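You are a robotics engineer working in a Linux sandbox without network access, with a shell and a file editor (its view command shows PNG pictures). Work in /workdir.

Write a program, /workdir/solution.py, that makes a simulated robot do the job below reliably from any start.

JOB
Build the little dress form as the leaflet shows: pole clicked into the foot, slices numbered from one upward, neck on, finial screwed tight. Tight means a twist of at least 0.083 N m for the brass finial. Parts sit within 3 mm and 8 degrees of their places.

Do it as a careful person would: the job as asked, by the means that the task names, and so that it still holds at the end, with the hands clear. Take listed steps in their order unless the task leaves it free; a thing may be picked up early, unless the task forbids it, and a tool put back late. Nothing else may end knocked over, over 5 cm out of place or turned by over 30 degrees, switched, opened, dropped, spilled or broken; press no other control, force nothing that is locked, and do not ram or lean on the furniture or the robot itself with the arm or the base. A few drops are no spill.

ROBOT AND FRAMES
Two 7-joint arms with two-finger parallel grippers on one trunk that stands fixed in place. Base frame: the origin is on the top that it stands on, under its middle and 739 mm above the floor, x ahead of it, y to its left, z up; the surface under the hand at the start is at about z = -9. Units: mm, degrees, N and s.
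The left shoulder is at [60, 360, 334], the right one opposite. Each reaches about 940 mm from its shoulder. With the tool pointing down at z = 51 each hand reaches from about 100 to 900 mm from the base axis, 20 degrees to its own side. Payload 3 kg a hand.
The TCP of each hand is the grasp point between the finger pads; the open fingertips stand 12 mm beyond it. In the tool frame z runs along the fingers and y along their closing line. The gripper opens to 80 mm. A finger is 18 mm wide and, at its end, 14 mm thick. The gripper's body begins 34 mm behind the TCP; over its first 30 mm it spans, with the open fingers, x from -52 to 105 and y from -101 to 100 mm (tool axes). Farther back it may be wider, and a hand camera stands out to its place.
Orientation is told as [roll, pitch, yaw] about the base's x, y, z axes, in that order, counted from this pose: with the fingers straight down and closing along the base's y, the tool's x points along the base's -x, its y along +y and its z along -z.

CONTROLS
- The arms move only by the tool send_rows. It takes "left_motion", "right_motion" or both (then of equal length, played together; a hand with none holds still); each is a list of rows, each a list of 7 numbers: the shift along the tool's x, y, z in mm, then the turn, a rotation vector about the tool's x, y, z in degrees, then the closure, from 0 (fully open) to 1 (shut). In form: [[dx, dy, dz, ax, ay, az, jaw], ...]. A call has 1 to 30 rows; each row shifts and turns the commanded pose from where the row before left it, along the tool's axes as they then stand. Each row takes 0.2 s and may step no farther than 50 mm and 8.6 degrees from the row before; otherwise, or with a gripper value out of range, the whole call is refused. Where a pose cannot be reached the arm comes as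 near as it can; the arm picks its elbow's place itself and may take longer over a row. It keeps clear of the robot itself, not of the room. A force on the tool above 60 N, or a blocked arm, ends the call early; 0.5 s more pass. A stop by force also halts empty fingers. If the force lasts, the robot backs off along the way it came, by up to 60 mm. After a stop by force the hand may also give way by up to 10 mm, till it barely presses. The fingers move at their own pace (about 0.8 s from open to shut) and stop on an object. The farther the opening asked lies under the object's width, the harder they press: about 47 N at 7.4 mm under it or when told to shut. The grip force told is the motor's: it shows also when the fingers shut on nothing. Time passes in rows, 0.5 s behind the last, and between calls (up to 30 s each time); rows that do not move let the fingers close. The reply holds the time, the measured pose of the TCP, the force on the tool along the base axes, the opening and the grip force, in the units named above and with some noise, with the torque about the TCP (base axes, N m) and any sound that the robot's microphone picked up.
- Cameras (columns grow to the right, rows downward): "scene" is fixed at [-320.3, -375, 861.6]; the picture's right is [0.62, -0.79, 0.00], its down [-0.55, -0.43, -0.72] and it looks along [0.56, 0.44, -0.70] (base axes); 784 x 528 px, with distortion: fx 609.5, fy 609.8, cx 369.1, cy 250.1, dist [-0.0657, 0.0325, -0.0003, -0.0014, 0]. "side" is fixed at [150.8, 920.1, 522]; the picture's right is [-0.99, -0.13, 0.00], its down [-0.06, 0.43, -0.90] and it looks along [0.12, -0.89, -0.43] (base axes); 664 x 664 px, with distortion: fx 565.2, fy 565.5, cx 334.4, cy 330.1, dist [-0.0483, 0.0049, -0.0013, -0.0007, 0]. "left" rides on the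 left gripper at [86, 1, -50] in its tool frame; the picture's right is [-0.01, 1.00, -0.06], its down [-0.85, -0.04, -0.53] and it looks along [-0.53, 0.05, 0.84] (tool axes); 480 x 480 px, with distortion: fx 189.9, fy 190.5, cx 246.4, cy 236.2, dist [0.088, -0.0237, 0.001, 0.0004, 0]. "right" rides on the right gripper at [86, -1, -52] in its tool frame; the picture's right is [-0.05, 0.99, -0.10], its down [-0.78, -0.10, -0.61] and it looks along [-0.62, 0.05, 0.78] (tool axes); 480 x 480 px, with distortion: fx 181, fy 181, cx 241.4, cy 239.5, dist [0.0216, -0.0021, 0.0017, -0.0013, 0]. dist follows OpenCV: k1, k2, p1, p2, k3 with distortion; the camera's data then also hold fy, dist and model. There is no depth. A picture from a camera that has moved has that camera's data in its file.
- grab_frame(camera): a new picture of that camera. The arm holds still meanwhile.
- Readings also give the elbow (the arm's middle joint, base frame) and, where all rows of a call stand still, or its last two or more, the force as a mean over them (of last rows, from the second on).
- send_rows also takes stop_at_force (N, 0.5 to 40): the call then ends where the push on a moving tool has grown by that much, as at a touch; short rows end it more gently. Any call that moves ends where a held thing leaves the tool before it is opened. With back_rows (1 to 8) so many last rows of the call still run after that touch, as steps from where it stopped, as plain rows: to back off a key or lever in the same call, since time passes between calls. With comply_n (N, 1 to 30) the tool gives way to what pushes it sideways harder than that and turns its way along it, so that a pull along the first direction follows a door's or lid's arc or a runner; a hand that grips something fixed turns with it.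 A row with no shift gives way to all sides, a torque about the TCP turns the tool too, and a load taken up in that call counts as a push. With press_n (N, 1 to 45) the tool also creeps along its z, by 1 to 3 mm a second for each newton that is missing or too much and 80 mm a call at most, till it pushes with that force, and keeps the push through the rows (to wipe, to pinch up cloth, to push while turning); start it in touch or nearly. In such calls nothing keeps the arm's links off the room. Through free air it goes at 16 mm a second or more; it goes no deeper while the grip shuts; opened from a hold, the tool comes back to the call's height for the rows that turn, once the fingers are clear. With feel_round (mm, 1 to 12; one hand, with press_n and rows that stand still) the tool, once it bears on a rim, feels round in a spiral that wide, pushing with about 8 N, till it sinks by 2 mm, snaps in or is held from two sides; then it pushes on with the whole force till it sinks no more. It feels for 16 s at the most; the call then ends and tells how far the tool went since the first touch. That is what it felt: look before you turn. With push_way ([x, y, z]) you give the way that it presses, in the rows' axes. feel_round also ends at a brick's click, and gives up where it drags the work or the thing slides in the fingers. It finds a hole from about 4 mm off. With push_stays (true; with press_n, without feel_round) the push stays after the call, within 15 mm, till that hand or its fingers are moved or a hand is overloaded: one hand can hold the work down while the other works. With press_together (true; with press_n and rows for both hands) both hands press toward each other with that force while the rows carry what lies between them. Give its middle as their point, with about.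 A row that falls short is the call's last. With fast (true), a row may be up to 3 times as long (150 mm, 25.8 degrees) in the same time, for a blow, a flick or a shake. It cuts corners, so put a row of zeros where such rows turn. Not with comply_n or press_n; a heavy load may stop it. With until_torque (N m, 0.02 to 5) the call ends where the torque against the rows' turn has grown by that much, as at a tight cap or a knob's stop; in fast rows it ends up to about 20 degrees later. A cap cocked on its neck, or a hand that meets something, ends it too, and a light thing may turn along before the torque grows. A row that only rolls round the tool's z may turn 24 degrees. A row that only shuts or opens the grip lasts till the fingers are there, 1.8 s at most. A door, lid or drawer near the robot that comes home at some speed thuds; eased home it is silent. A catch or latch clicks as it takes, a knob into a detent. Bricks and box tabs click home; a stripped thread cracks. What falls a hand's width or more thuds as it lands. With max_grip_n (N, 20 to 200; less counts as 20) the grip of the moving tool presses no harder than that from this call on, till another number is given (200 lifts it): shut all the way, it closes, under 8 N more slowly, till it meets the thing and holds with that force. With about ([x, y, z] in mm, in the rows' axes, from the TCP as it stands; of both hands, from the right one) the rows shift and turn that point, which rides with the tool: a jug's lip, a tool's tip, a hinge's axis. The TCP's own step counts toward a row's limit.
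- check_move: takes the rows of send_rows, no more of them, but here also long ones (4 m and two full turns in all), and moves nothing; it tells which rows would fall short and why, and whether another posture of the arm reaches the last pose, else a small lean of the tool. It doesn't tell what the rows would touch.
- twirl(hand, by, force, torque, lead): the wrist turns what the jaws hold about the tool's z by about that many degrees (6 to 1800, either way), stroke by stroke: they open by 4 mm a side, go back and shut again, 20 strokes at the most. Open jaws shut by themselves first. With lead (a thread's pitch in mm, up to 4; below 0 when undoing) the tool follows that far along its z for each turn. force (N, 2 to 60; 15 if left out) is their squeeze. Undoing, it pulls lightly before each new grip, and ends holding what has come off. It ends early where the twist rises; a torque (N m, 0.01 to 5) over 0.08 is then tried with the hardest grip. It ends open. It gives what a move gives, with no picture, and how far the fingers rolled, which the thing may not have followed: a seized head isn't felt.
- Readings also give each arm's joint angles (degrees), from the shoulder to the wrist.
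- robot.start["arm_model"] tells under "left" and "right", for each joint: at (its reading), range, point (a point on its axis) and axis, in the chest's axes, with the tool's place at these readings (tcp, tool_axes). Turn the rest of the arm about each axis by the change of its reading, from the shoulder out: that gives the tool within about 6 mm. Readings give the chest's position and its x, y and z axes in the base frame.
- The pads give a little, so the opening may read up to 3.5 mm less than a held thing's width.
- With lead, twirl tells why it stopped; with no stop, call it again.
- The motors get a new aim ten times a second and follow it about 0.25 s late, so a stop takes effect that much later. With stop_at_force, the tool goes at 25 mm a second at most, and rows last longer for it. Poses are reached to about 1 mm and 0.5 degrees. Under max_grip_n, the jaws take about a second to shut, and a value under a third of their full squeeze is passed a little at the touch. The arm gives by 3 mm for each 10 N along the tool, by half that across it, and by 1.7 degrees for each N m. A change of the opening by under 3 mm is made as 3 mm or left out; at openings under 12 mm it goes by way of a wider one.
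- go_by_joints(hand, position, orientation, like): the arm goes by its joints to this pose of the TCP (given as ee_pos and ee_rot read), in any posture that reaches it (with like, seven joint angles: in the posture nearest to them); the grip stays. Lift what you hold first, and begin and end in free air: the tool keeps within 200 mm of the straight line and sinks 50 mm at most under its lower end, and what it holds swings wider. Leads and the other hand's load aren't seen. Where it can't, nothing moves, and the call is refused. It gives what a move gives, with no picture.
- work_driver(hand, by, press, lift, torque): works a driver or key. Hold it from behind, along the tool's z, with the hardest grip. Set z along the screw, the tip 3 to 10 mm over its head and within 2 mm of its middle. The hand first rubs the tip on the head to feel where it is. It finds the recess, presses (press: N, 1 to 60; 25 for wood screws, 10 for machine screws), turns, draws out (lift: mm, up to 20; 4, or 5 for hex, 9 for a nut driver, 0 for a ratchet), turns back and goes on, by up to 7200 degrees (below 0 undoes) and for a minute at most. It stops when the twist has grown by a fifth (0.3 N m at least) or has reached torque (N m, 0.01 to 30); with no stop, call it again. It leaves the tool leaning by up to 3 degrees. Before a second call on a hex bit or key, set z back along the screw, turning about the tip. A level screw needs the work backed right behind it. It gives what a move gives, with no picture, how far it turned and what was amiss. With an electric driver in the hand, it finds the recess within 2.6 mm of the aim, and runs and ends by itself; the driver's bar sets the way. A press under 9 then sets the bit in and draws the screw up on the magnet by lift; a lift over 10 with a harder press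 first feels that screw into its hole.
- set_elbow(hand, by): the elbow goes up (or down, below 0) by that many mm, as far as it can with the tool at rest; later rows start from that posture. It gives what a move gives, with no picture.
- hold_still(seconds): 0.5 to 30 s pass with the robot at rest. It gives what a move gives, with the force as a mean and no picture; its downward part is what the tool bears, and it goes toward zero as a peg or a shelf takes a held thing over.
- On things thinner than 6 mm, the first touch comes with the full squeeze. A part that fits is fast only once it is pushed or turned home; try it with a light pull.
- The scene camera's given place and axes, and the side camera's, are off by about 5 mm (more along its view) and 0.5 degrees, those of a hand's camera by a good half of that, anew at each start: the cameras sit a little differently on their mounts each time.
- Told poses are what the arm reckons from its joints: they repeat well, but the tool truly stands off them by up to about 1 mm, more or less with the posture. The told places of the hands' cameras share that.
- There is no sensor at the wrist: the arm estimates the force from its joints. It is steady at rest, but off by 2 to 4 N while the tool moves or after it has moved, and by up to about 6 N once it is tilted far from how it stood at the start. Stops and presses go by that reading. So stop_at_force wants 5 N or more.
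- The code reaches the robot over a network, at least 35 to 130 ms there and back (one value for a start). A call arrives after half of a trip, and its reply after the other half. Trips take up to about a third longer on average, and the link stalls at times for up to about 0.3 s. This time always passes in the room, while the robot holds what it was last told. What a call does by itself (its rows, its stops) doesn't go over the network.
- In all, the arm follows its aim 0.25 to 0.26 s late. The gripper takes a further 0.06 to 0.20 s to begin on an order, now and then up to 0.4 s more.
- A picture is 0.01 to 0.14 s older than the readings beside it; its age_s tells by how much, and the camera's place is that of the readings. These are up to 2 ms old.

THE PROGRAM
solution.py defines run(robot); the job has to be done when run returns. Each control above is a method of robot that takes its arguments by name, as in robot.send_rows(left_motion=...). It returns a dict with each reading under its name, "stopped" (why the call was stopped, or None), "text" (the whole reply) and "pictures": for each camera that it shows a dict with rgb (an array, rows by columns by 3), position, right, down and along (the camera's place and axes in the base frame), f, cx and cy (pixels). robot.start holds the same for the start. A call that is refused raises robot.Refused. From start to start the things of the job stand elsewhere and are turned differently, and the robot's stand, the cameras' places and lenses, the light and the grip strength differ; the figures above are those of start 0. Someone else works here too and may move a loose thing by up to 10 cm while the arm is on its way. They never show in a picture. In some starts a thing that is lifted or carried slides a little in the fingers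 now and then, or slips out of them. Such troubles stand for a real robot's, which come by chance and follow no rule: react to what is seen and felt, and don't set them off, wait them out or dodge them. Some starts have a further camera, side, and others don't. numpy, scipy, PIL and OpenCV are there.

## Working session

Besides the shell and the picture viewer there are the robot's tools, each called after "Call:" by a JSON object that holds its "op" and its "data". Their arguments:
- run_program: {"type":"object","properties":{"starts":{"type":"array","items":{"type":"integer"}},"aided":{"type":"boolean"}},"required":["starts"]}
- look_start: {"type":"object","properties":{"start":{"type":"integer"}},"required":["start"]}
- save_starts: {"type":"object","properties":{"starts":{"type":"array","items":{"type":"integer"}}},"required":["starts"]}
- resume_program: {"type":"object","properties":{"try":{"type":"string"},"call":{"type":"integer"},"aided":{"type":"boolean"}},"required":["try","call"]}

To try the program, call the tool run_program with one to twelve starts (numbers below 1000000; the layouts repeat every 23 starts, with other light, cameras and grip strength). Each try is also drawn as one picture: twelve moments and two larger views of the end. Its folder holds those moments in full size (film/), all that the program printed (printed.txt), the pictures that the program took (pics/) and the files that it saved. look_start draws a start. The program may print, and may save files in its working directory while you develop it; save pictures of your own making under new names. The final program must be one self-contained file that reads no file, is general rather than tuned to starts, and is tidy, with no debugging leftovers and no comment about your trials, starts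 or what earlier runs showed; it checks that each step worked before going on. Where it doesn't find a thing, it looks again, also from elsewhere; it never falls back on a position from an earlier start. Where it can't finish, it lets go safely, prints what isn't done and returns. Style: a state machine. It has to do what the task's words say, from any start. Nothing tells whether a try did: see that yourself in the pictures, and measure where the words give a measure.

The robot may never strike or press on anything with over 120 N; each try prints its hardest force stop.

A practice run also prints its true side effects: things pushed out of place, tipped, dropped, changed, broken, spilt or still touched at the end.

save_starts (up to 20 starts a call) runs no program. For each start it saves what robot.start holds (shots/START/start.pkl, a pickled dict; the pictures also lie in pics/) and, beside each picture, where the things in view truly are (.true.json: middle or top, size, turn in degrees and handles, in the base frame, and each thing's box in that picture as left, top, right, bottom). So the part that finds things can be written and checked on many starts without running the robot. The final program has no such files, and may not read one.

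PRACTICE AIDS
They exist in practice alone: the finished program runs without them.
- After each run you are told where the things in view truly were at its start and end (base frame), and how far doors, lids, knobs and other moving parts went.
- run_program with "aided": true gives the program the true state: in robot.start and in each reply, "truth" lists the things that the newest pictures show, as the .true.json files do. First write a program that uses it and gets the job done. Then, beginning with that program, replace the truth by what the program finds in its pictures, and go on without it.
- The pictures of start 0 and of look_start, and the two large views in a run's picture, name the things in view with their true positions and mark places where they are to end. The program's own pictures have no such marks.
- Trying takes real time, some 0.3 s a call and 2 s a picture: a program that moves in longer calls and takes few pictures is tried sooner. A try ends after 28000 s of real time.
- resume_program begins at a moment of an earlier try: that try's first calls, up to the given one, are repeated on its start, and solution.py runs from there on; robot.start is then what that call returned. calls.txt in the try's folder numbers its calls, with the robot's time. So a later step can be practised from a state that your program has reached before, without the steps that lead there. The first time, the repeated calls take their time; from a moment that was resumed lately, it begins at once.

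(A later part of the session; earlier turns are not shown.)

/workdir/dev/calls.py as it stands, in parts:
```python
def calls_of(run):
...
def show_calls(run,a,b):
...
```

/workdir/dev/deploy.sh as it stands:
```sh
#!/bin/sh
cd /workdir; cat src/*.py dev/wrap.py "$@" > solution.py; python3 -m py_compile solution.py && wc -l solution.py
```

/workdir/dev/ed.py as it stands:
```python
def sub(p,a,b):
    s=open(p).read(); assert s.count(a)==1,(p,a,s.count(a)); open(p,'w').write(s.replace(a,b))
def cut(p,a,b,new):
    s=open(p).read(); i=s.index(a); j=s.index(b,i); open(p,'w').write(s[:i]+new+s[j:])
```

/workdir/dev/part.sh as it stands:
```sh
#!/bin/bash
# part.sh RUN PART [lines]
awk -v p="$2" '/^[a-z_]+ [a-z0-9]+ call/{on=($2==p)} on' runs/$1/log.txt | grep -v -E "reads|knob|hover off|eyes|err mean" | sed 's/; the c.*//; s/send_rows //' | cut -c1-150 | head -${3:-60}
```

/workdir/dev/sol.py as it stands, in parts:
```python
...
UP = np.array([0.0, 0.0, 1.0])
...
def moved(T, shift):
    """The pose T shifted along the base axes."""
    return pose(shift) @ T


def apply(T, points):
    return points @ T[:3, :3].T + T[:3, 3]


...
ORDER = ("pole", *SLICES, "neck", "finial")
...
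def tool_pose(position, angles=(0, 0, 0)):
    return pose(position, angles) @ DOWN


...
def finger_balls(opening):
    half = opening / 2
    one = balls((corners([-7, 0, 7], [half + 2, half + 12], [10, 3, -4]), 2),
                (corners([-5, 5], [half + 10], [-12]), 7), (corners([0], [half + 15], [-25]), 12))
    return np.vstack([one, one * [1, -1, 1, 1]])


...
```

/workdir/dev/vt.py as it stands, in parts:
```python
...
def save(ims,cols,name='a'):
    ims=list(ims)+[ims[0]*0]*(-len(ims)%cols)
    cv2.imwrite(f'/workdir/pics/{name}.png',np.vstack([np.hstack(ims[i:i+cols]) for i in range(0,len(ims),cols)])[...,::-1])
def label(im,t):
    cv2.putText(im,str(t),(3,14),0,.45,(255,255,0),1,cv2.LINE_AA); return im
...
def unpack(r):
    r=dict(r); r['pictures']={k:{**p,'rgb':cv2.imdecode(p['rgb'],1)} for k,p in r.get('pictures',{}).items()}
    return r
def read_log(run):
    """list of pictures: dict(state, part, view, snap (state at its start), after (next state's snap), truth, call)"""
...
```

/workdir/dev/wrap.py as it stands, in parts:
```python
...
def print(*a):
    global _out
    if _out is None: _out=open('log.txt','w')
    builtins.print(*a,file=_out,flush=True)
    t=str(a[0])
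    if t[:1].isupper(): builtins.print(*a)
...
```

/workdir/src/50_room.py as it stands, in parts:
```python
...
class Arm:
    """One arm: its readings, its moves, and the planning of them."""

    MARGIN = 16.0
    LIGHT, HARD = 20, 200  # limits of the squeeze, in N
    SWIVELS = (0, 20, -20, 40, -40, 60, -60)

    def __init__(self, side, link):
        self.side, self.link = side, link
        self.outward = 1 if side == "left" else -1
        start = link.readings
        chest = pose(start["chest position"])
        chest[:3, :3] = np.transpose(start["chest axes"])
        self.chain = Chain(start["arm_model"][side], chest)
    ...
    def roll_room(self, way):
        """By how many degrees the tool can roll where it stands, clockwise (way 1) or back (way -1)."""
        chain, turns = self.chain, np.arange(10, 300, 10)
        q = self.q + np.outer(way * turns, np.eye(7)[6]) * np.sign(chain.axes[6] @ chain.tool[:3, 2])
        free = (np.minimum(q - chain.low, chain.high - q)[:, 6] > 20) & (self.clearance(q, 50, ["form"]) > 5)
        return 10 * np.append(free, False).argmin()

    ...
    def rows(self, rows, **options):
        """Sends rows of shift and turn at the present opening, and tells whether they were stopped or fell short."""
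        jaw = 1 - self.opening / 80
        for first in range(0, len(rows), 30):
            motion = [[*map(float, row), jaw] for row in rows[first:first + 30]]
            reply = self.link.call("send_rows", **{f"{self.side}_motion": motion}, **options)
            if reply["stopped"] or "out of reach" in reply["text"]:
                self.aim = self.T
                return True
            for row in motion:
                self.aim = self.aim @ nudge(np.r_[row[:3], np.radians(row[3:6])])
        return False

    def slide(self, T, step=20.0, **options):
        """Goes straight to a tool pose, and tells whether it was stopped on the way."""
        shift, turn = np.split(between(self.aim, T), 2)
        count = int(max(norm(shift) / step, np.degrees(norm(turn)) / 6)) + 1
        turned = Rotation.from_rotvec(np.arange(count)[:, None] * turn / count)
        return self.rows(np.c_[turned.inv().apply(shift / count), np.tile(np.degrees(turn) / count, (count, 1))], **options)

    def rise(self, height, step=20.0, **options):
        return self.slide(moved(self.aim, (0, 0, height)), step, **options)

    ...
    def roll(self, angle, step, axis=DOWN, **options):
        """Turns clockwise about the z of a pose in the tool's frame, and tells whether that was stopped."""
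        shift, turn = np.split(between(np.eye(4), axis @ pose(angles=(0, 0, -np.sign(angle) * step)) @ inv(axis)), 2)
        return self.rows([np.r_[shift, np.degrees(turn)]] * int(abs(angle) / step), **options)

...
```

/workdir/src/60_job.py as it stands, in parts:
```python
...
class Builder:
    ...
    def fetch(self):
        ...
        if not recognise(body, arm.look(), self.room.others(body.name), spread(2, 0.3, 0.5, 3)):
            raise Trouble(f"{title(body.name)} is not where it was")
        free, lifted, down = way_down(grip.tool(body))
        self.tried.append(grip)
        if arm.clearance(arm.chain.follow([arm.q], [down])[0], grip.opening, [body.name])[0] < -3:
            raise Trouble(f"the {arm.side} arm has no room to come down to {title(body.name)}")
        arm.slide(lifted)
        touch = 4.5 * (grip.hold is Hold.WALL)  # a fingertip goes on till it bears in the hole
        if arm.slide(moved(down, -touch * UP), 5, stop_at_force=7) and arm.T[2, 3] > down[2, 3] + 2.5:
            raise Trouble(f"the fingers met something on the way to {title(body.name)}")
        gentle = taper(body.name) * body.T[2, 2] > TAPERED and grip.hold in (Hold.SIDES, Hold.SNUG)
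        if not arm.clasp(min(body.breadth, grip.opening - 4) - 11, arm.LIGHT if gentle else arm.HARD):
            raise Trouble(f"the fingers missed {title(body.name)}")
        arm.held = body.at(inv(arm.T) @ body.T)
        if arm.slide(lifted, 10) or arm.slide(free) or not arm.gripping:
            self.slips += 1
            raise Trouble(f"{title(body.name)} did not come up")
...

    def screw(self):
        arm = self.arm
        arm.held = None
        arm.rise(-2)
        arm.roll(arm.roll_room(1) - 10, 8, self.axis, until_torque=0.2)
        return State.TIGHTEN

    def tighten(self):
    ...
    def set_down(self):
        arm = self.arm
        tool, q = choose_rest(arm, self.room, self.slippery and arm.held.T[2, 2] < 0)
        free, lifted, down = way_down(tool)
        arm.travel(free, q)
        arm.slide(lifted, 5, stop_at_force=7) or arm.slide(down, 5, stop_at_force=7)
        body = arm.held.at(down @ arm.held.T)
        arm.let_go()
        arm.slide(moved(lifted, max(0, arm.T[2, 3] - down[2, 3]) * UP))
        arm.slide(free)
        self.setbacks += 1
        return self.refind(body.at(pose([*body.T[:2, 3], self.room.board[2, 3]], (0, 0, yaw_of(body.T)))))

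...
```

View /workdir/runs/062_start1091/film.png

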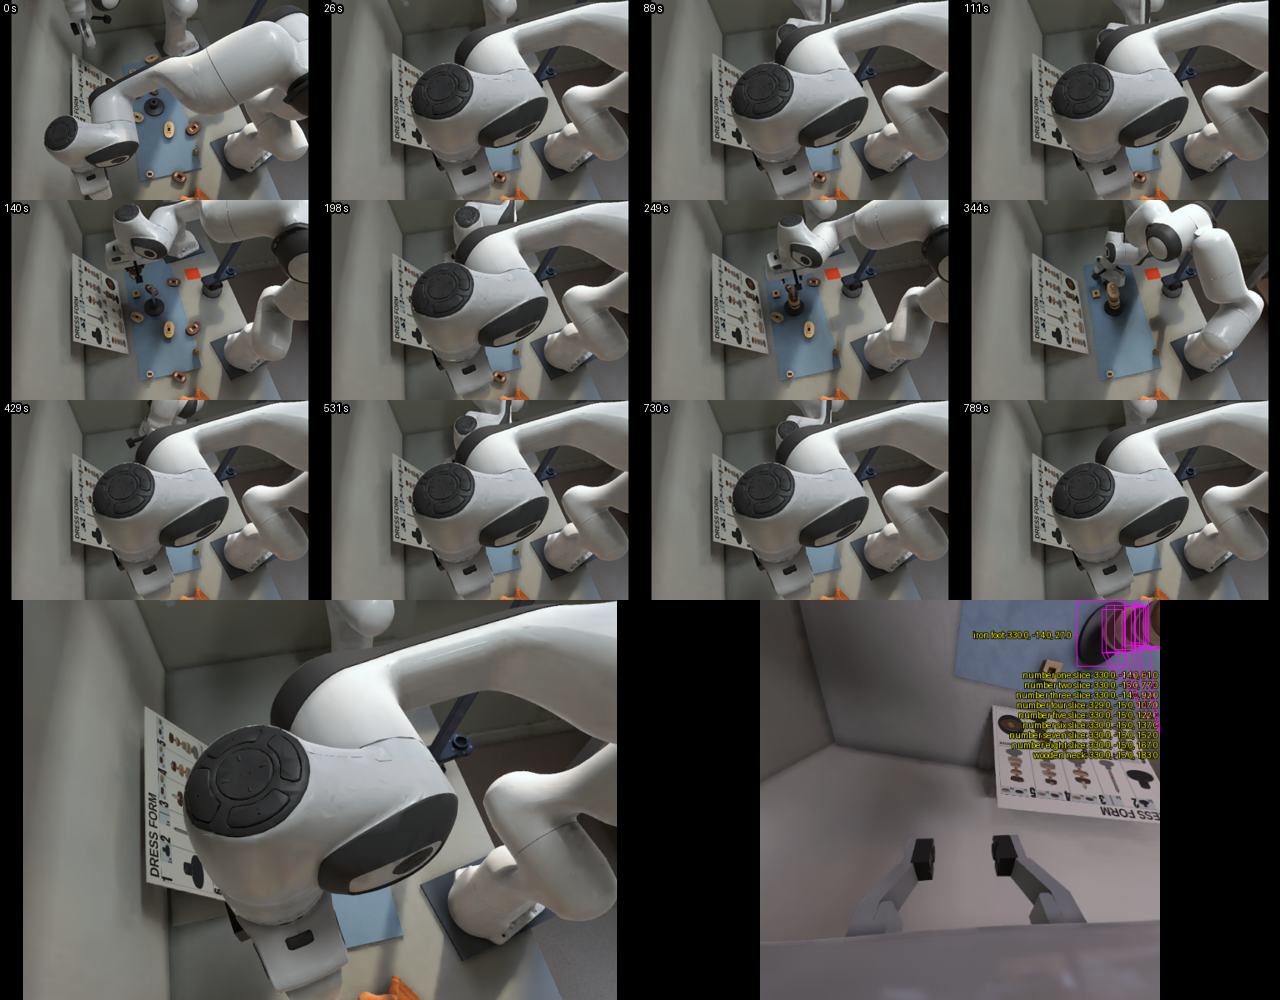

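```bash
cd /workdir && grep -n -B8 -A6 "passed its limit" runs/062_start1091/log.txt | cut -c1-170; grep -n -B8 -A25 "left the tool" runs/062_start1091/log.txt | cut -c1-170 | grep -v reads; dev/part.sh 062_start1094 7 60; dev/part.sh 062_start1094 finial 30
```

```text
186-   hover off [  -2.01 -330.8  -134.49] form [330.26 -15.2   -0.32] 83.3 
187-set_down 8 call 274 pic 59 t 458.5
188-   ! 277 send_rows ['stopped in row 7 (right hand): the force on the tool changed by as much as was asked; the ']
189-   recognise 8 0.85
190-   reads [0.19 0.84 0.21 0.81 0.18 0.92 0.26 0.95] 0.98
191-fetch 8 call 281 pic 60 t 472.9
192-   recognise 8 0.66
193-   reads [0.19 0.74 0.19 0.72 0.16 0.82 0.23 0.85] 0.99
194:   ! 286 send_rows ['stopped in row 7 (right hand): the force on the tool passed its limit at 60 N (the reading']
195-   load 1 0.65 [17.45  0.69 -2.97]
196-   load 2 0.63 [17.45  0.69 -2.97]
197-   load 3 0.61 [17.45  0.69 -2.97]
198-   load 4 0.59 [17.47  0.7  -2.91]
199-   load 5 0.4 [16.23 -0.48  0.47]
200-   load 6 0.61 [17.39  0.68 -2.94]
160-fetch 8 call 226 pic 45 t 366.5
161-   recognise 8 0.71
163-   load 1 0.73 [-18.84   0.17  -8.09]
164-   load 2 0.71 [-18.84   0.17  -8.09]
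165-   held left [-18.84   0.17  -8.09] [  -0.1   -0.7 -179.6] w 44.0 tool [ 314.8 -349.2   70. ] [   0.1   -0.5 -100.8]
166-line_up 8 call 236 pic 47 t 381.2
167:   ! 237 go_by_joints ['stopped (left hand): the held thing left the tool; the commanded pose is now the measured ']
168-   held left [-18.84   0.17  -8.09] [  -0.1   -0.7 -179.6] w 35.0 tool [ 325.1 -328.6  101.1] [   0.7   -1.1 -101. ]
169-   hover off [  -5.11 -313.8  -114.39] form [330.6  -14.68   0.68] 83.1 
170:LINE_UP: the left arm was stopped on its way: stopped (left hand): the held thing left the tool; the commanded pose is now the measured one
171-recover 8 call 237 pic 47 t 383.5
172-survey 8 call 240 pic 47 t 387.9
173-   slice 8 [0.93 0.68 0.73]
174-   guess neck [243.82 280.31   5.94] [0.32, 0.4]
175-   guess finial [244.69 277.6   13.12] [0.82, 0.51]
176-   guess neck [471.24 290.48   7.31] [0.9, 0.72]
177-   eyes [array([-0.04,  0.84,  1.48]), array([ 0.72,  2.51, -3.78])] scale 1.010 cpu 14 {}
178-fetch 8 call 264 pic 57 t 428.9
179-   recognise 8 0.87
181-   ! 269 send_rows ['stopped in row 8 (right hand): the force on the tool changed by as much as was asked; the ']
182-   load 1 0.81 [ 11.27  24.16 -23.08]
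183-   held right [ 11.27  24.16 -23.08] [-28.9  11.   85. ] w 33.6 tool [ 328.2 -345.6   81. ] [13.3 26.2 -4.3]
184-line_up 8 call 274 pic 59 t 458.5
185-   held right [ 11.27  24.16 -23.08] [-28.9  11.   85. ] w 33.6 tool [ 328.2 -345.6   81. ] [13.3 26.2 -4.3]
186-   hover off [  -2.01 -330.8  -134.49] form [330.26 -15.2   -0.32] 83.3 
187-set_down 8 call 274 pic 59 t 458.5
188-   ! 277 send_rows ['stopped in row 7 (right hand): the force on the tool changed by as much as was asked; the ']
189-   recognise 8 0.85
191-fetch 8 call 281 pic 60 t 472.9
192-   recognise 8 0.66
194-   ! 286 send_rows ['stopped in row 7 (right hand): the force on the tool passed its limit at 60 N (the reading']
195-   load 1 0.65 [17.45  0.69 -2.97]
fetch 7 call 164 pic 38 t 255.0
   recognise 7 0.85
   ! 172 ['stopped in row 2 (left hand): the held thing left the tool
   held left [ -0.28   0.17 -13.71] [0.  0.3 0.1] w 46.7 tool [319.1 177.5  79.9] [  0.2   0.5 -80.2]
FETCH: slice 7 did not come up
recover 7 call 172 pic 39 t 267.4
   recognise 7 0.78
fetch 7 call 176 pic 40 t 271.5
   recognise 7 0.76
   ! 184 ['stopped in row 2 (left hand): the held thing left the tool
   held left [  1.44  -0.29 -13.75] [  0.    9.1 180. ] w 50.9 tool [316.7 183.1  79.3] [ 0.   9.2 99.9]
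FETCH: slice 7 did not come up
recover 7 call 184 pic 41 t 285.4
   recognise 7 0.78
fetch 7 call 188 pic 42 t 289.4
   recognise 7 0.78
   load 1 0.82 [  2.06   0.52 -13.72]
   held left [  2.06   0.52 -13.72] [  0.4 -17.7  -0.1] w 55.9 tool [322.4 169.2  78.1] [ -0.3  18.6 -80.4]
line_up 7 call 197 pic 44 t 302.6
   load 1 0.86 [  2.01   0.56 -13.73]
   form 0.95 tip 0.89 [-0.03  0.    0.01]
   held left [  2.01   0.56 -13.73] [  0.4 -17.7  -0.1] w 55.9 tool [291.1   5.9 243.8] [-0.3 17.6  0.7]
lower 7 call 201 pic 45 t 308.4
   lowered 36.1 [0. 0.] off [0.15 0.37]
inspect 7 call 203 pic 45 t 312.5
   mounted 7 0.75 [-0.35  0.38  1.72]
fetch finial call 263 pic 57 t 403.4
   recognise finial 0.79
   ! 272 ['stopped in row 4 (left hand): the held thing left the tool
   held left [ -0.04   0.13 -13.34] [ 0.2 -0.1 15.2] w 17.5 tool [463.3 338.1  48.7] [ -0.1   0.1 -11.6]
FETCH: the finial did not come up
recover finial call 272 pic 58 t 420.6
   recognise finial 0.2
survey finial call 276 pic 59 t 424.9
   guess finial [458.11 332.59  18.84] [0.8, 0.55]
fetch finial call 299 pic 69 t 461.7
   recognise finial 0.86
   load 1 0.78 [ -0.39   0.28 -13.68]
   held right [ -0.39   0.28 -13.68] [   0.3    1.2 -150.8] w 27.7 tool [458.8 332.8  78.6] [   0.     0.  -178.4]
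line_up finial call 310 pic 71 t 486.2
   load 1 0.75 [ -0.46   0.19 -13.62]
   load 2 0.74 [ -0.43   0.23 -13.67]
   form 0.75 tip 0.62 [ 0.3   0.09 -0.01]
   held right [ -0.46   0.19 -13.62] [   0.4    0.6 -151.3] w 27.7 tool [290.3   6.1 244.1] [ 0.2  0.8 91.9]
lower finial call 314 pic 72 t 493.4
   ! 318 ['stopped in row 4 (right hand): the force on the tool changed by as much as was asked; the ']
   lowered 2.8 [0. 0.] off [-0.31  0.03]
screw finial call 318 pic 72 t 497.1
tighten finial call 320 pic 72 t 501.5
   twist 0.00/0.07 [-1.1 -0.4  2.5] [289.9   5.6 229.2] 89.9
regrip finial call 324 pic 72 t 505.7
screw finial call 328 pic 72 t 513.2
tighten finial call 331 pic 72 t 521.7
   twist 0.05/0.27 [-1.4  0.   2.1] [290.8   5.5 223.4] 87.9
regrip finial call 335 pic 72 t 526.0
screw finial call 339 pic 72 t 533.1
```

```bash
cd /workdir && dev/part.sh 062_start1084 4 50; dev/part.sh 062_start1088 7 40; for r in runs/062*; do echo $r $(grep -h "twist " $r/log.txt | grep -v finial | awk '{print $2}' | tr '\n' ' '); done
```

```text
fetch 4 call 104 pic 26 t 171.0
   recognise 4 0.99
   load 1 0.92 [  8.18   0.1  -14.16]
   held left [  8.18   0.1  -14.16] [ -9.  -43.6  13.4] w 45.0 tool [225.9 331.2  68.5] [-0.3 45.  37.9]
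line_up 4 call 115 pic 28 t 187.1
   load 1 0.92 [  7.94   0.03 -14.99]
   form 0.76 tip 0.69 [-0.12 -0.03  0.03]
   held left [  7.94   0.03 -14.99] [ -6.1 -43.5  10. ] w 44.6 tool [372.3 107.  242.3] [-1.5 43.9 22.6]
lower 4 call 118 pic 29 t 190.8
   lowered 29.9 [0. 0.] off [0.4  0.19]
inspect 4 call 120 pic 29 t 194.6
   mounted 4 0.76 [-0.18 -0.16  8.06]
INSPECT: slice 4 is not to be seen in its place
recover 4 call 123 pic 30 t 197.2
survey 4 call 126 pic 30 t 201.4
   slice 5 [0.91 0.95 0.97]
   slice 1 [0.91 0.66 0.42]
   slice 5 [0.86 0.5  0.47]
   slice 7 [0.96 0.94 0.92]
   slice 8 [0.92 0.82 1.  ]
   slice 2 [0.72 0.62 0.69]
   slice 6 [0.84 0.96 1.  ]
   guess 4 [ 146.42 -123.52   -5.54] [0.12, 0.2]
   guess 4 [398.93 409.71   7.18] [0.24, 0.3]
   guess neck [246.44 249.8    7.12] [0.36, 0.44]
   guess finial [246.79 246.68  15.03] [0.85, 0.53]
   guess neck [392.5  413.83   8.51] [0.91, 0.77]
   mounted 4 0.88 [-0.41  0.33  0.23]
fetch 7 call 183 pic 38 t 308.9
   recognise 7 0.74
   ! 189 ['stopped in row 6 (left hand): the force on the tool changed by as much as was asked
FETCH: the fingers met something on the way to slice 7
recover 7 call 189 pic 39 t 319.7
   recognise 7 0.06
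survey 7 call 193 pic 40 t 323.6
   slice 8 [0.88 0.77 0.93]
   slice 5 [0.83 0.5  0.41]
   slice 7 [0.91 0.88 0.86]
   guess neck [496.24 289.92   5.98] [0.31, 0.37]
   guess finial [492.52 288.75  12.16] [0.76, 0.54]
   guess neck [349.18 286.67   5.85] [0.93, 0.67]
fetch 7 call 216 pic 50 t 363.4
   recognise 7 0.8
   load 1 0.69 [  2.1    0.09 -13.5 ]
   load 2 0.67 [  2.09   0.09 -13.5 ]
   load 3 0.65 [  2.1    0.09 -13.5 ]
   held left [  2.1    0.09 -13.5 ] [ -0.4 -17.3   0.1] w 55.9 tool [417.7  13.7  72.6] [-0.2 18.1 11.1]
line_up 7 call 226 pic 52 t 394.9
   load 1 0.67 [  1.85   0.16 -13.39]
   load 2 0.65 [  1.85   0.16 -13.39]
   load 3 0.63 [  1.85   0.16 -13.39]
   load 4 0.63 [  1.85   0.13 -13.37]
   load 5 0.4 [  1.11   0.08 -13.09]
   load 6 0.63 [  1.76   0.15 -13.27]
   load 7 0.63 [  1.85   0.13 -13.37]
   load 8 0.36 [  0.52   0.   -14.17]
   load 9 0.27 [ 3.85  0.33 -8.27]
   load 10 0.09 [-18.04  -0.64  -7.7 ]
   load 11 0.03 [-25.43   2.7  -48.23]
   load 12 0.62 [  1.79   0.15 -13.3 ]
   load 13 0.22 [  2.65   0.54 -13.3 ]
   load 14 0.59 [  2.53   0.38 -13.79]
   load 15 0.14 [ -0.54  -0.08 -18.16]
   load 16 0.03 [-23.47   3.12 -53.09]
   form 0.84 tip 0.84 [-0.56  0.18 -0.04]
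   held left [  1.85   0.16 -13.39] [ -0.2 -16.6   0. ] w 55.9 tool [309.1  40.9 237.4] [-0.1 16.6 10.4]
lower 7 call 230 pic 53 t 402.5
   lowered 35.4 [0. 0.] off [ 0.04 -0.49]
runs/062_start1083 0.01/0.18 0.04/0.09 0.01/0.05 -0.01/0.09 0.01/0.04 0.01/0.04 -0.02/0.07 -0.01/0.04 0.15/0.05 0.15/0.08 0.33/0.05
runs/062_start1084 -0.13/0.12 -0.01/0.16 -0.13/0.16 -0.14/0.14 0.00/0.07 -0.01/0.04 0.01/0.04 0.00/0.05 0.00/0.06 0.00/0.04 0.09/0.17 0.25/0.04 0.21/0.04
runs/062_start1085 0.01/0.04 0.04/0.16 -0.01/0.05 0.01/0.04 0.01/0.04 0.03/0.04 0.00/0.06 0.04/0.04 0.07/0.04 0.38/0.08 0.40/0.08
runs/062_start1086 -0.02/0.13 0.00/0.13 -0.01/0.14 0.00/0.04 0.00/0.04 0.00/0.05 -0.01/0.04 0.00/0.06 0.01/0.04 0.12/0.04 0.33/0.05 0.19/0.03
runs/062_start1087 -0.01/0.09 -0.02/0.04 -0.01/0.04 -0.03/0.07 0.00/0.04 0.01/0.04 0.01/0.05 -0.08/0.18 0.01/0.04 0.00/0.05 -0.08/0.05 0.60/0.05 0.77/0.13
runs/062_start1088 -0.06/0.12 0.01/0.05 -0.02/0.06 0.02/0.07 0.00/0.05 0.01/0.05 0.03/0.16 0.02/0.04 0.17/0.05 0.37/0.06
runs/062_start1089 -0.08/0.17 0.00/0.09 0.01/0.10 0.01/0.19 -0.01/0.05 0.00/0.21 0.00/0.11 -0.02/0.09 -0.01/0.05 0.01/0.04 0.00/0.18 0.30/0.03 0.27/0.04
runs/062_start1090 -0.02/0.04 -0.01/0.04 0.01/0.04 0.00/0.04 -0.01/0.05 -0.01/0.04 0.01/0.03 -0.01/0.04 0.02/0.08 0.00/0.03 0.01/0.04 0.01/0.05 0.00/0.04 0.01/0.04 0.33/0.04 0.07/0.07 0.34/0.05
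runs/062_start1091 0.11/0.17 -0.05/0.08 -0.19/0.08 -0.07/0.07 0.00/0.05 -0.01/0.04 0.00/0.04 -0.01/0.22 0.31/0.04 0.32/0.03
runs/062_start1092 0.00/0.04 -0.01/0.21 -0.02/0.05 0.01/0.05 0.03/0.06 0.00/0.05 0.00/0.05 -0.01/0.04 -0.01/0.04 -0.02/0.04 0.41/0.06 0.38/0.05
runs/062_start1094 0.00/0.07 0.05/0.27 0.02/0.25 0.00/0.07 0.00/0.05 0.00/0.04 0.00/0.10 -0.03/0.05 -0.01/0.05 -0.02/0.10 0.00/0.04 0.60/0.07 0.68/0.08
runs/062_start1095 -0.02/0.07 0.07/0.17 -0.01/0.08 0.00/0.10 0.02/0.04 -0.01/0.04 0.00/0.04 -0.01/0.04 0.00/0.04 -0.01/0.04 0.29/0.10 0.32/0.09
```

```bash
cd /workdir && ./py <<'E'
show_calls('062_start1091',281,292)
C=calls_of('062_start1091'); print(C[286][2]['text'][:1500])
print(C[286][3][1]['board'], C[286][3][1]['things'][8])
P=[p for p in read_log('062_start1091') if 278<=p['call']<=295]
save([label(unpack(p['raw'])['pictures'][p['side']]['rgb'].copy(),p['call']) for p in P],3)
E
```

```text
281 set_down pic {'camera': 'right'}
282 fetch send_r r (3, [0.0, 0.0, 0.0, 0.0, 0.0, 0.0], 0.25) {'max_grip_n': 200} [327.1, -368.6, 76.5] [13.3, 28.1, -5.8] F [0.5, 2.2, 0.1] Tz 0.02 w 59.5   t 475.7
283 fetch go_by_ r   [317.8, -337.1, 67.6] [-0.1, 17.8, 79.1] F [0.1, 1.4, 0.2] Tz 0.06 w 59.5   t 478.3
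284 fetch pic {'camera': 'right'}
285 fetch send_r r (2, [-0.1, 0.4, 29.9, 0.0, -0.4, 0.1], 0.25)  [315.4, -346.3, 39.2] [-0.3, 17.2, 78.8] F [0.3, 1.4, 0.3] Tz -0.11 w 59.5   t 479.5
286 fetch send_r r (7, [-9.5, 0.1, 30.6, -0.0, -0.0, 0.0], 0.25) {'stop_at_force': 7} [315.8, -345.4, 8.0] [-0.2, 17.2, 78.9] F [-0.2, 2.1, 3.0] Tz 0.17 w 59.5 stopped in row 7 (right hand):  t 481.8
287 fetch send_r r (3, [0.0, 0.0, 0.0, 0.0, 0.0, 0.0], 0.55) {'max_grip_n': 20} [315.6, -345.3, 7.9] [-0.1, 17.2, 78.9] F [-0.4, 2.3, 1.4] Tz 0.14 w 45.6   t 484.3
288 fetch send_r r (3, [0.0, 0.0, 0.0, 0.0, 0.0, 0.0], 0.55) {'max_grip_n': 200} [315.6, -345.3, 7.9] [-0.1, 17.2, 78.9] F [-0.3, 2.2, 1.4] Tz 0.13 w 45.1   t 485.6
289 fetch send_r r (4, [9.8, -0.0, -29.8, -0.0, 0.1, -0.1], 0.55)  [315.4, -345.7, 39.1] [-0.1, 17.2, 78.9] F [0.4, 2.2, 0.3] Tz -0.02 w 45.1   t 487.0
290 fetch send_r r (2, [-0.0, 0.0, -30.0, -0.0, -0.0, 0.0], 0.55)  [316.6, -337.0, 67.7] [-0.1, 17.2, 78.9] F [1.8, 1.7, -0.4] Tz -0.1 w 45.1   t 488.1
291 fetch pic {'camera': 'right'}
292 line_up go_by_ r   [338.4, 12.5, 275.2] [0.0, 17.5, 83.2] F [-0.8, 2.3, -0.9] Tz 0.07 w 45.1   t 493.4
clock: 481.8
left_ee_pos: [479.7, 350.0, 450.0]
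left_ee_rot: [0.0, -0.1, 0.0]
left_wrist_force: [0.2, -0.1, 1.0]
left_wrist_torque: [0.01, 0.08, -0.22]
left_width: 79.9
left_finger_force: 0.1
left_joint angles: [0.9, -25.4, 0.4, 127.2, 0.2, 78.1, 1.2]
left_elbow: [-1.0, 359.9, 654.9]
right_ee_pos: [315.8, -345.4, 8.0]
right_ee_rot: [-0.2, 17.2, 78.9]
right_wrist_force: [-0.2, 2.1, 3.0]
right_wrist_torque: [-0.2, 0.08, 0.17]
right_width: 59.5
right_finger_force: 0.1
right_joint angles: [3.7, 16.0, -5.1, 163.9, -79.2, 15.9, -0.9]
right_elbow: [225.9, -356.1, 615.1]
right joints allow a turn about the tool's z of: [120.0, -210.0]
chest position: [0.1, 0.2, 334.0]
chest axes: [[1.0, 0.0, 0.0], [0.0, 1.0, 0.0], [0.0, 0.0, 1.0]]
stops so far: 1, the hardest at 60 N
stopped in row 7 (right hand): the force on the tool passed its limit at 60 N (the readings are from after the stop); the commanded pose is now the measured one
[[  0.98   0.19  -0.   321.33]
 [ -0.19   0.98   0.    -0.02]
 [  0.    -0.     1.    -1.62]
 [  0.     0.     0.     1.  ]] (array([[   0.19,   -0.98,   -0.  ,  319.11],
       [   0.98,    0.19,   -0.01, -330.05],
       [   0.01,   -0.  ,    1.  ,   -1.02],
       [   0.  ,    0.  ,    0.  ,    1.  ]]), np.float64(1.0098504217203976))
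```

View /workdir/pics/a.png

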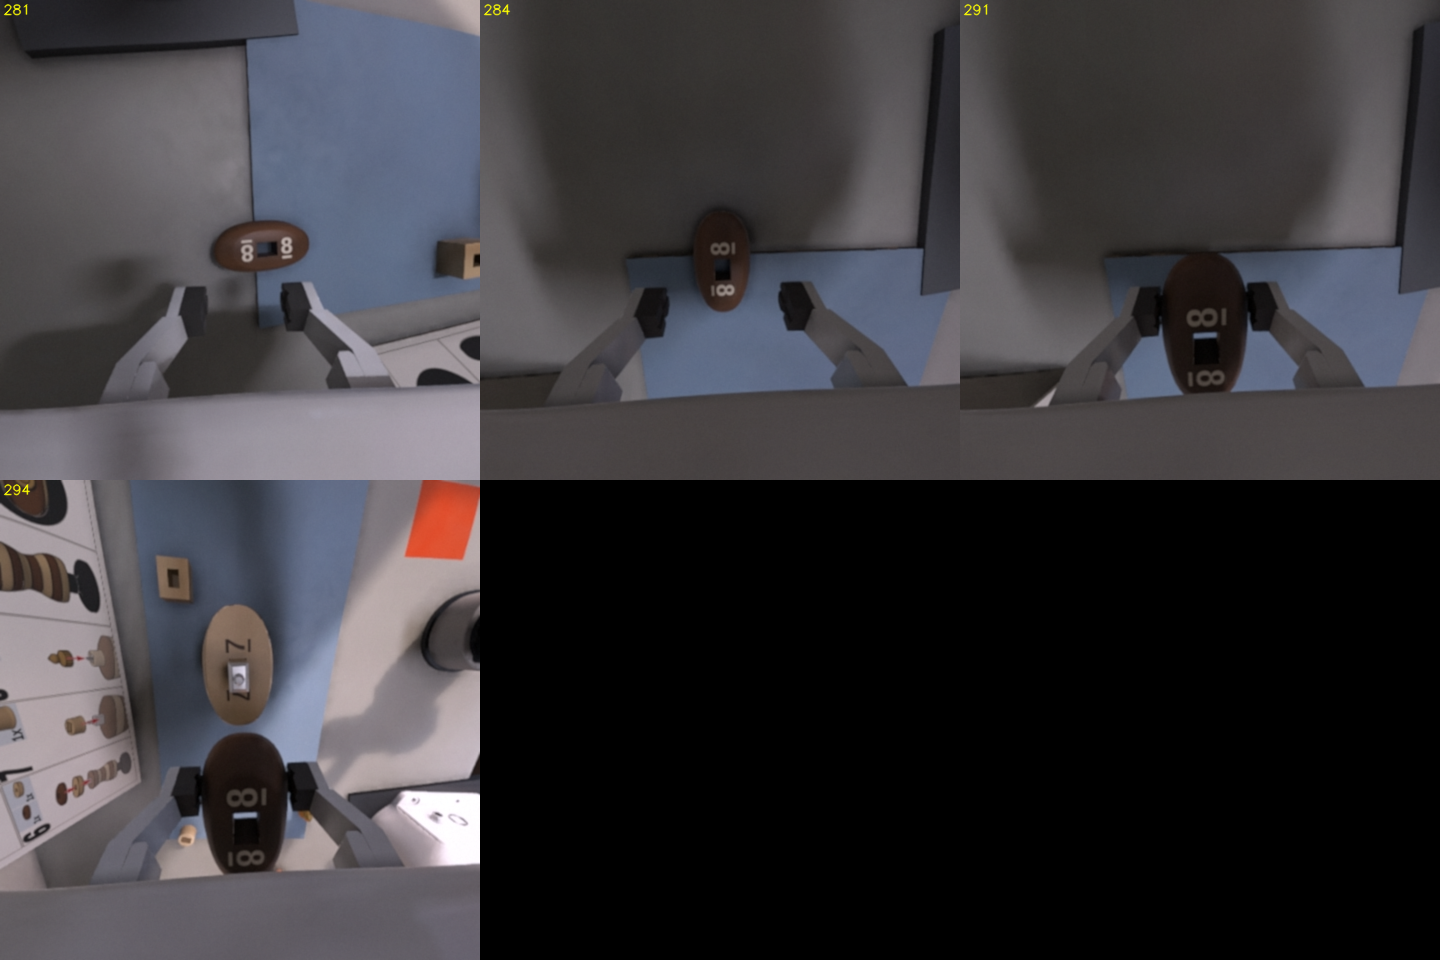

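```bash
cd /workdir && grep "passed its limit" runs/0[456]*/log.txt | cut -c1-170; grep -n "^BOARD\|^PAD\|^SOCKET\|^TIP\|^SHOULDER\|^SEATS" src/*.py; ./py <<'E'
import glob,re
for f in sorted(glob.glob('runs/06*/log.pkl')):
    run=f.split('/')[1]; C=calls_of(run); out=[]
    for i,c in enumerate(C[1:],1):
        if c[3][0]=='fetch' and c[0]=='send_rows' and 'stop_at_force' in c[1] and not isinstance(c[2],str) and c[2]['stopped']:
            s=[k[:-7] for k in c[1] if k.endswith('_motion')][0]; r=c[2]
            T=tool_pose(r[s+'_ee_pos'],r[s+'_ee_rot']); fb=finger_balls(r[s+'_width']); low=(apply(T,fb[:,:3])[:,2]-fb[:,3]).min()
            out.append((i,ORDER[c[3][1]['count']],round(low-c[3][1]['board'][2,3],1),r[s+'_width']))
    print(run,out)
E
```

```text
runs/062_start1091/log.txt:   ! 286 send_rows ['stopped in row 7 (right hand): the force on the tool passed its limit at 60 N (the reading']
src/20_shapes.py:32:BOARD = np.array([136.0, 328.0, 6.0])  # half depth, half length, thickness
src/20_shapes.py:65:SOCKET, SHOULDER, TIP = 54.2, 191.5, 201.0  # heights in the finished form
src/20_shapes.py:66:SEATS = {"pole": 33.8, **{name: SOCKET + 14.9 * k for k, name in enumerate(ORDER[1:-1])}, "finial": SHOULDER}
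src/20_shapes.py:87:PAD = pose((0, 0, -6))  # the TCP, seen from the middle of the part of the pads that is used
061_start1072 []
061_start1073 []
061_start1074 []
061_start1075 [(93, 2, np.float64(-4.6), 67.5), (258, 8, np.float64(1.6), 39.7)]
061_start1076 [(91, 3, np.float64(-4.1), 69.1), (214, 8, np.float64(2.0), 41.1)]
061_start1077 [(194, 8, np.float64(1.4), 41.2)]
061_start1078 [(123, 4, np.float64(-4.3), 56.2), (250, 8, np.float64(1.4), 39.5)]
061_start1079 []
061_start1080 [(95, 3, np.float64(-4.2), 67.7), (190, 8, np.float64(1.8), 40.8)]
061_start1081 [(198, 8, np.float64(1.2), 39.1)]
061_start1082 [(190, 8, np.float64(1.7), 41.9), (244, 8, np.float64(1.6), 42.0)]
061_start1093 []
062_start1083 []
062_start1084 [(211, 8, np.float64(1.6), 41.8)]
062_start1085 []
062_start1086 [(85, 2, np.float64(-3.8), 67.0), (105, 3, np.float64(-4.1), 63.2), (206, 8, np.float64(1.6), 40.2)]
062_start1087 [(190, 8, np.float64(1.0), 40.3)]
062_start1088 [(189, 7, np.float64(16.5), 72.0)]
062_start1089 [(216, 8, np.float64(1.5), 39.0)]
062_start1090 []
062_start1091 [(214, 8, np.float64(1.2), 39.9), (269, 8, np.float64(1.4), 39.9), (286, 8, np.float64(-4.1), 59.5)]
062_start1092 [(188, 8, np.float64(2.1), 42.0)]
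062_start1094 []
062_start1095 []
```

```bash
cd /workdir && ./py <<'E'
import glob,re
for f in sorted(glob.glob('runs/062*/log.pkl')):
    run=f.split('/')[1]; C=calls_of(run); out=[]; last=None
    for i,c in enumerate(C[1:],1):
        if isinstance(c[2],str) or c[0]=='grab_frame': continue
        if c[3][0]=='screw' and 'until_torque' in c[1]:
            s=[k[:-7] for k in c[1] if k.endswith('_motion')][0]; r=c[2]
            out.append('%d%s'%(abs(r[s+'_joint angles'][6]-last[s+'_joint angles'][6]),'*' if r['stopped'] else ''))
        last=c[2]
    print(run,' '.join(out))
E
```

```text
062_start1083 91 239 23 238 15 219* 239 15 239 9* 238 16 239 15 90* 1* 1*
062_start1084 23 236 15 236 7 237 15 236 7 236 15 235 8 15* 236 3* 53* 237 15 9* 1*
062_start1085 15 240 23 238 15* 239 6* 239 16 238 16 239 8 239 15 17* 7* 13*
062_start1086 203 238 15 239 16 239 23 238 15 239 16 239 23 69* 238 15 239 3* 1* 0*
062_start1087 76 6* 229 20* 228 14 228 7* 227 15 36* 229 22 5* 31* 228 15 222* 1*
062_start1088 215 47* 231 15 231 15 231 15 232 7 232 7 230 15 19* 3*
062_start1089 82 212 198 198 86* 211 8 211 198 212 197 211 153* 16*
062_start1090 76 21* 224 22 224 14* 42* 26* 225 15 70* 224 7 225 225 5* 224 7 12* 79* 0* 1* 0*
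062_start1091 88 236 24 237 16 237 8 42* 237 16 238 15 236 16 69* 8*
062_start1092 169 235 7 235 15 235 7 234 15 235 7 234 7 234 16 235 7 234 15 31* 3*
062_start1094 115 235 7 236 7 235 8 234 15 17* 235 23 234 15 235 7 234 8 235 15* 93* 1*
062_start1095 139 235 15 235 7 234 15 235 7 234 15 235 7 234 15 234 7 234 15 148* 8*
```

```bash
cd /workdir && python3 - <<'E'
exec(open('dev/ed.py').read())
sub('src/60_job.py','''    def screw(self):
        arm = self.arm
        arm.held = None
        arm.rise(-2)
        arm.roll(arm.roll_room(1) - 10, 8, self.axis, until_torque=0.2)
''','''    def screw(self):
        """A finial that has just felt tight is turned slowly, lest the foot turn along with it."""
        arm, step = self.arm, 3 if self.twists and self.twists[-1] > self.TIGHT else 8
        arm.held = None
        arm.rise(-2)
        arm.roll(min(arm.roll_room(1) - 10, arm.MOST_ROWS * step), step, self.axis, until_torque=0.2)
''')
sub('src/60_job.py','''        if arm.slide(moved(down, -touch * UP), 5, stop_at_force=7) and arm.T''','''        if arm.ease_down(moved(down, -touch * UP)) and arm.T''')
sub('src/60_job.py','''        arm.slide(lifted, 5, stop_at_force=7) or arm.slide(down, 5, stop_at_force=7)
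''','''        if not arm.slide(lifted, 5, stop_at_force=7):
            arm.ease_down(down)
''')
sub('src/50_room.py','''    MARGIN = 16.0
''','''    MARGIN = 16.0
    MOST_ROWS = 30  # in one call
''')
sub('src/50_room.py','''        for first in range(0, len(rows), 30):
            motion = [[*map(float, row), jaw] for row in rows[first:first + 30]]''','''        for first in range(0, len(rows), self.MOST_ROWS):
            motion = [[*map(float, row), jaw] for row in rows[first:first + self.MOST_ROWS]]''')
sub('src/50_room.py','''    def rise(self, height''','''    def ease_down(self, T):
        """Comes down to a tool pose, slowly at the last, and tells whether it met something."""
        return self.slide(moved(T, 5 * UP), 5, stop_at_force=7) or self.slide(T, 1.5, stop_at_force=7)

    def rise(self, height''')
E
dev/deploy.sh
```

```text
2095 solution.py
```

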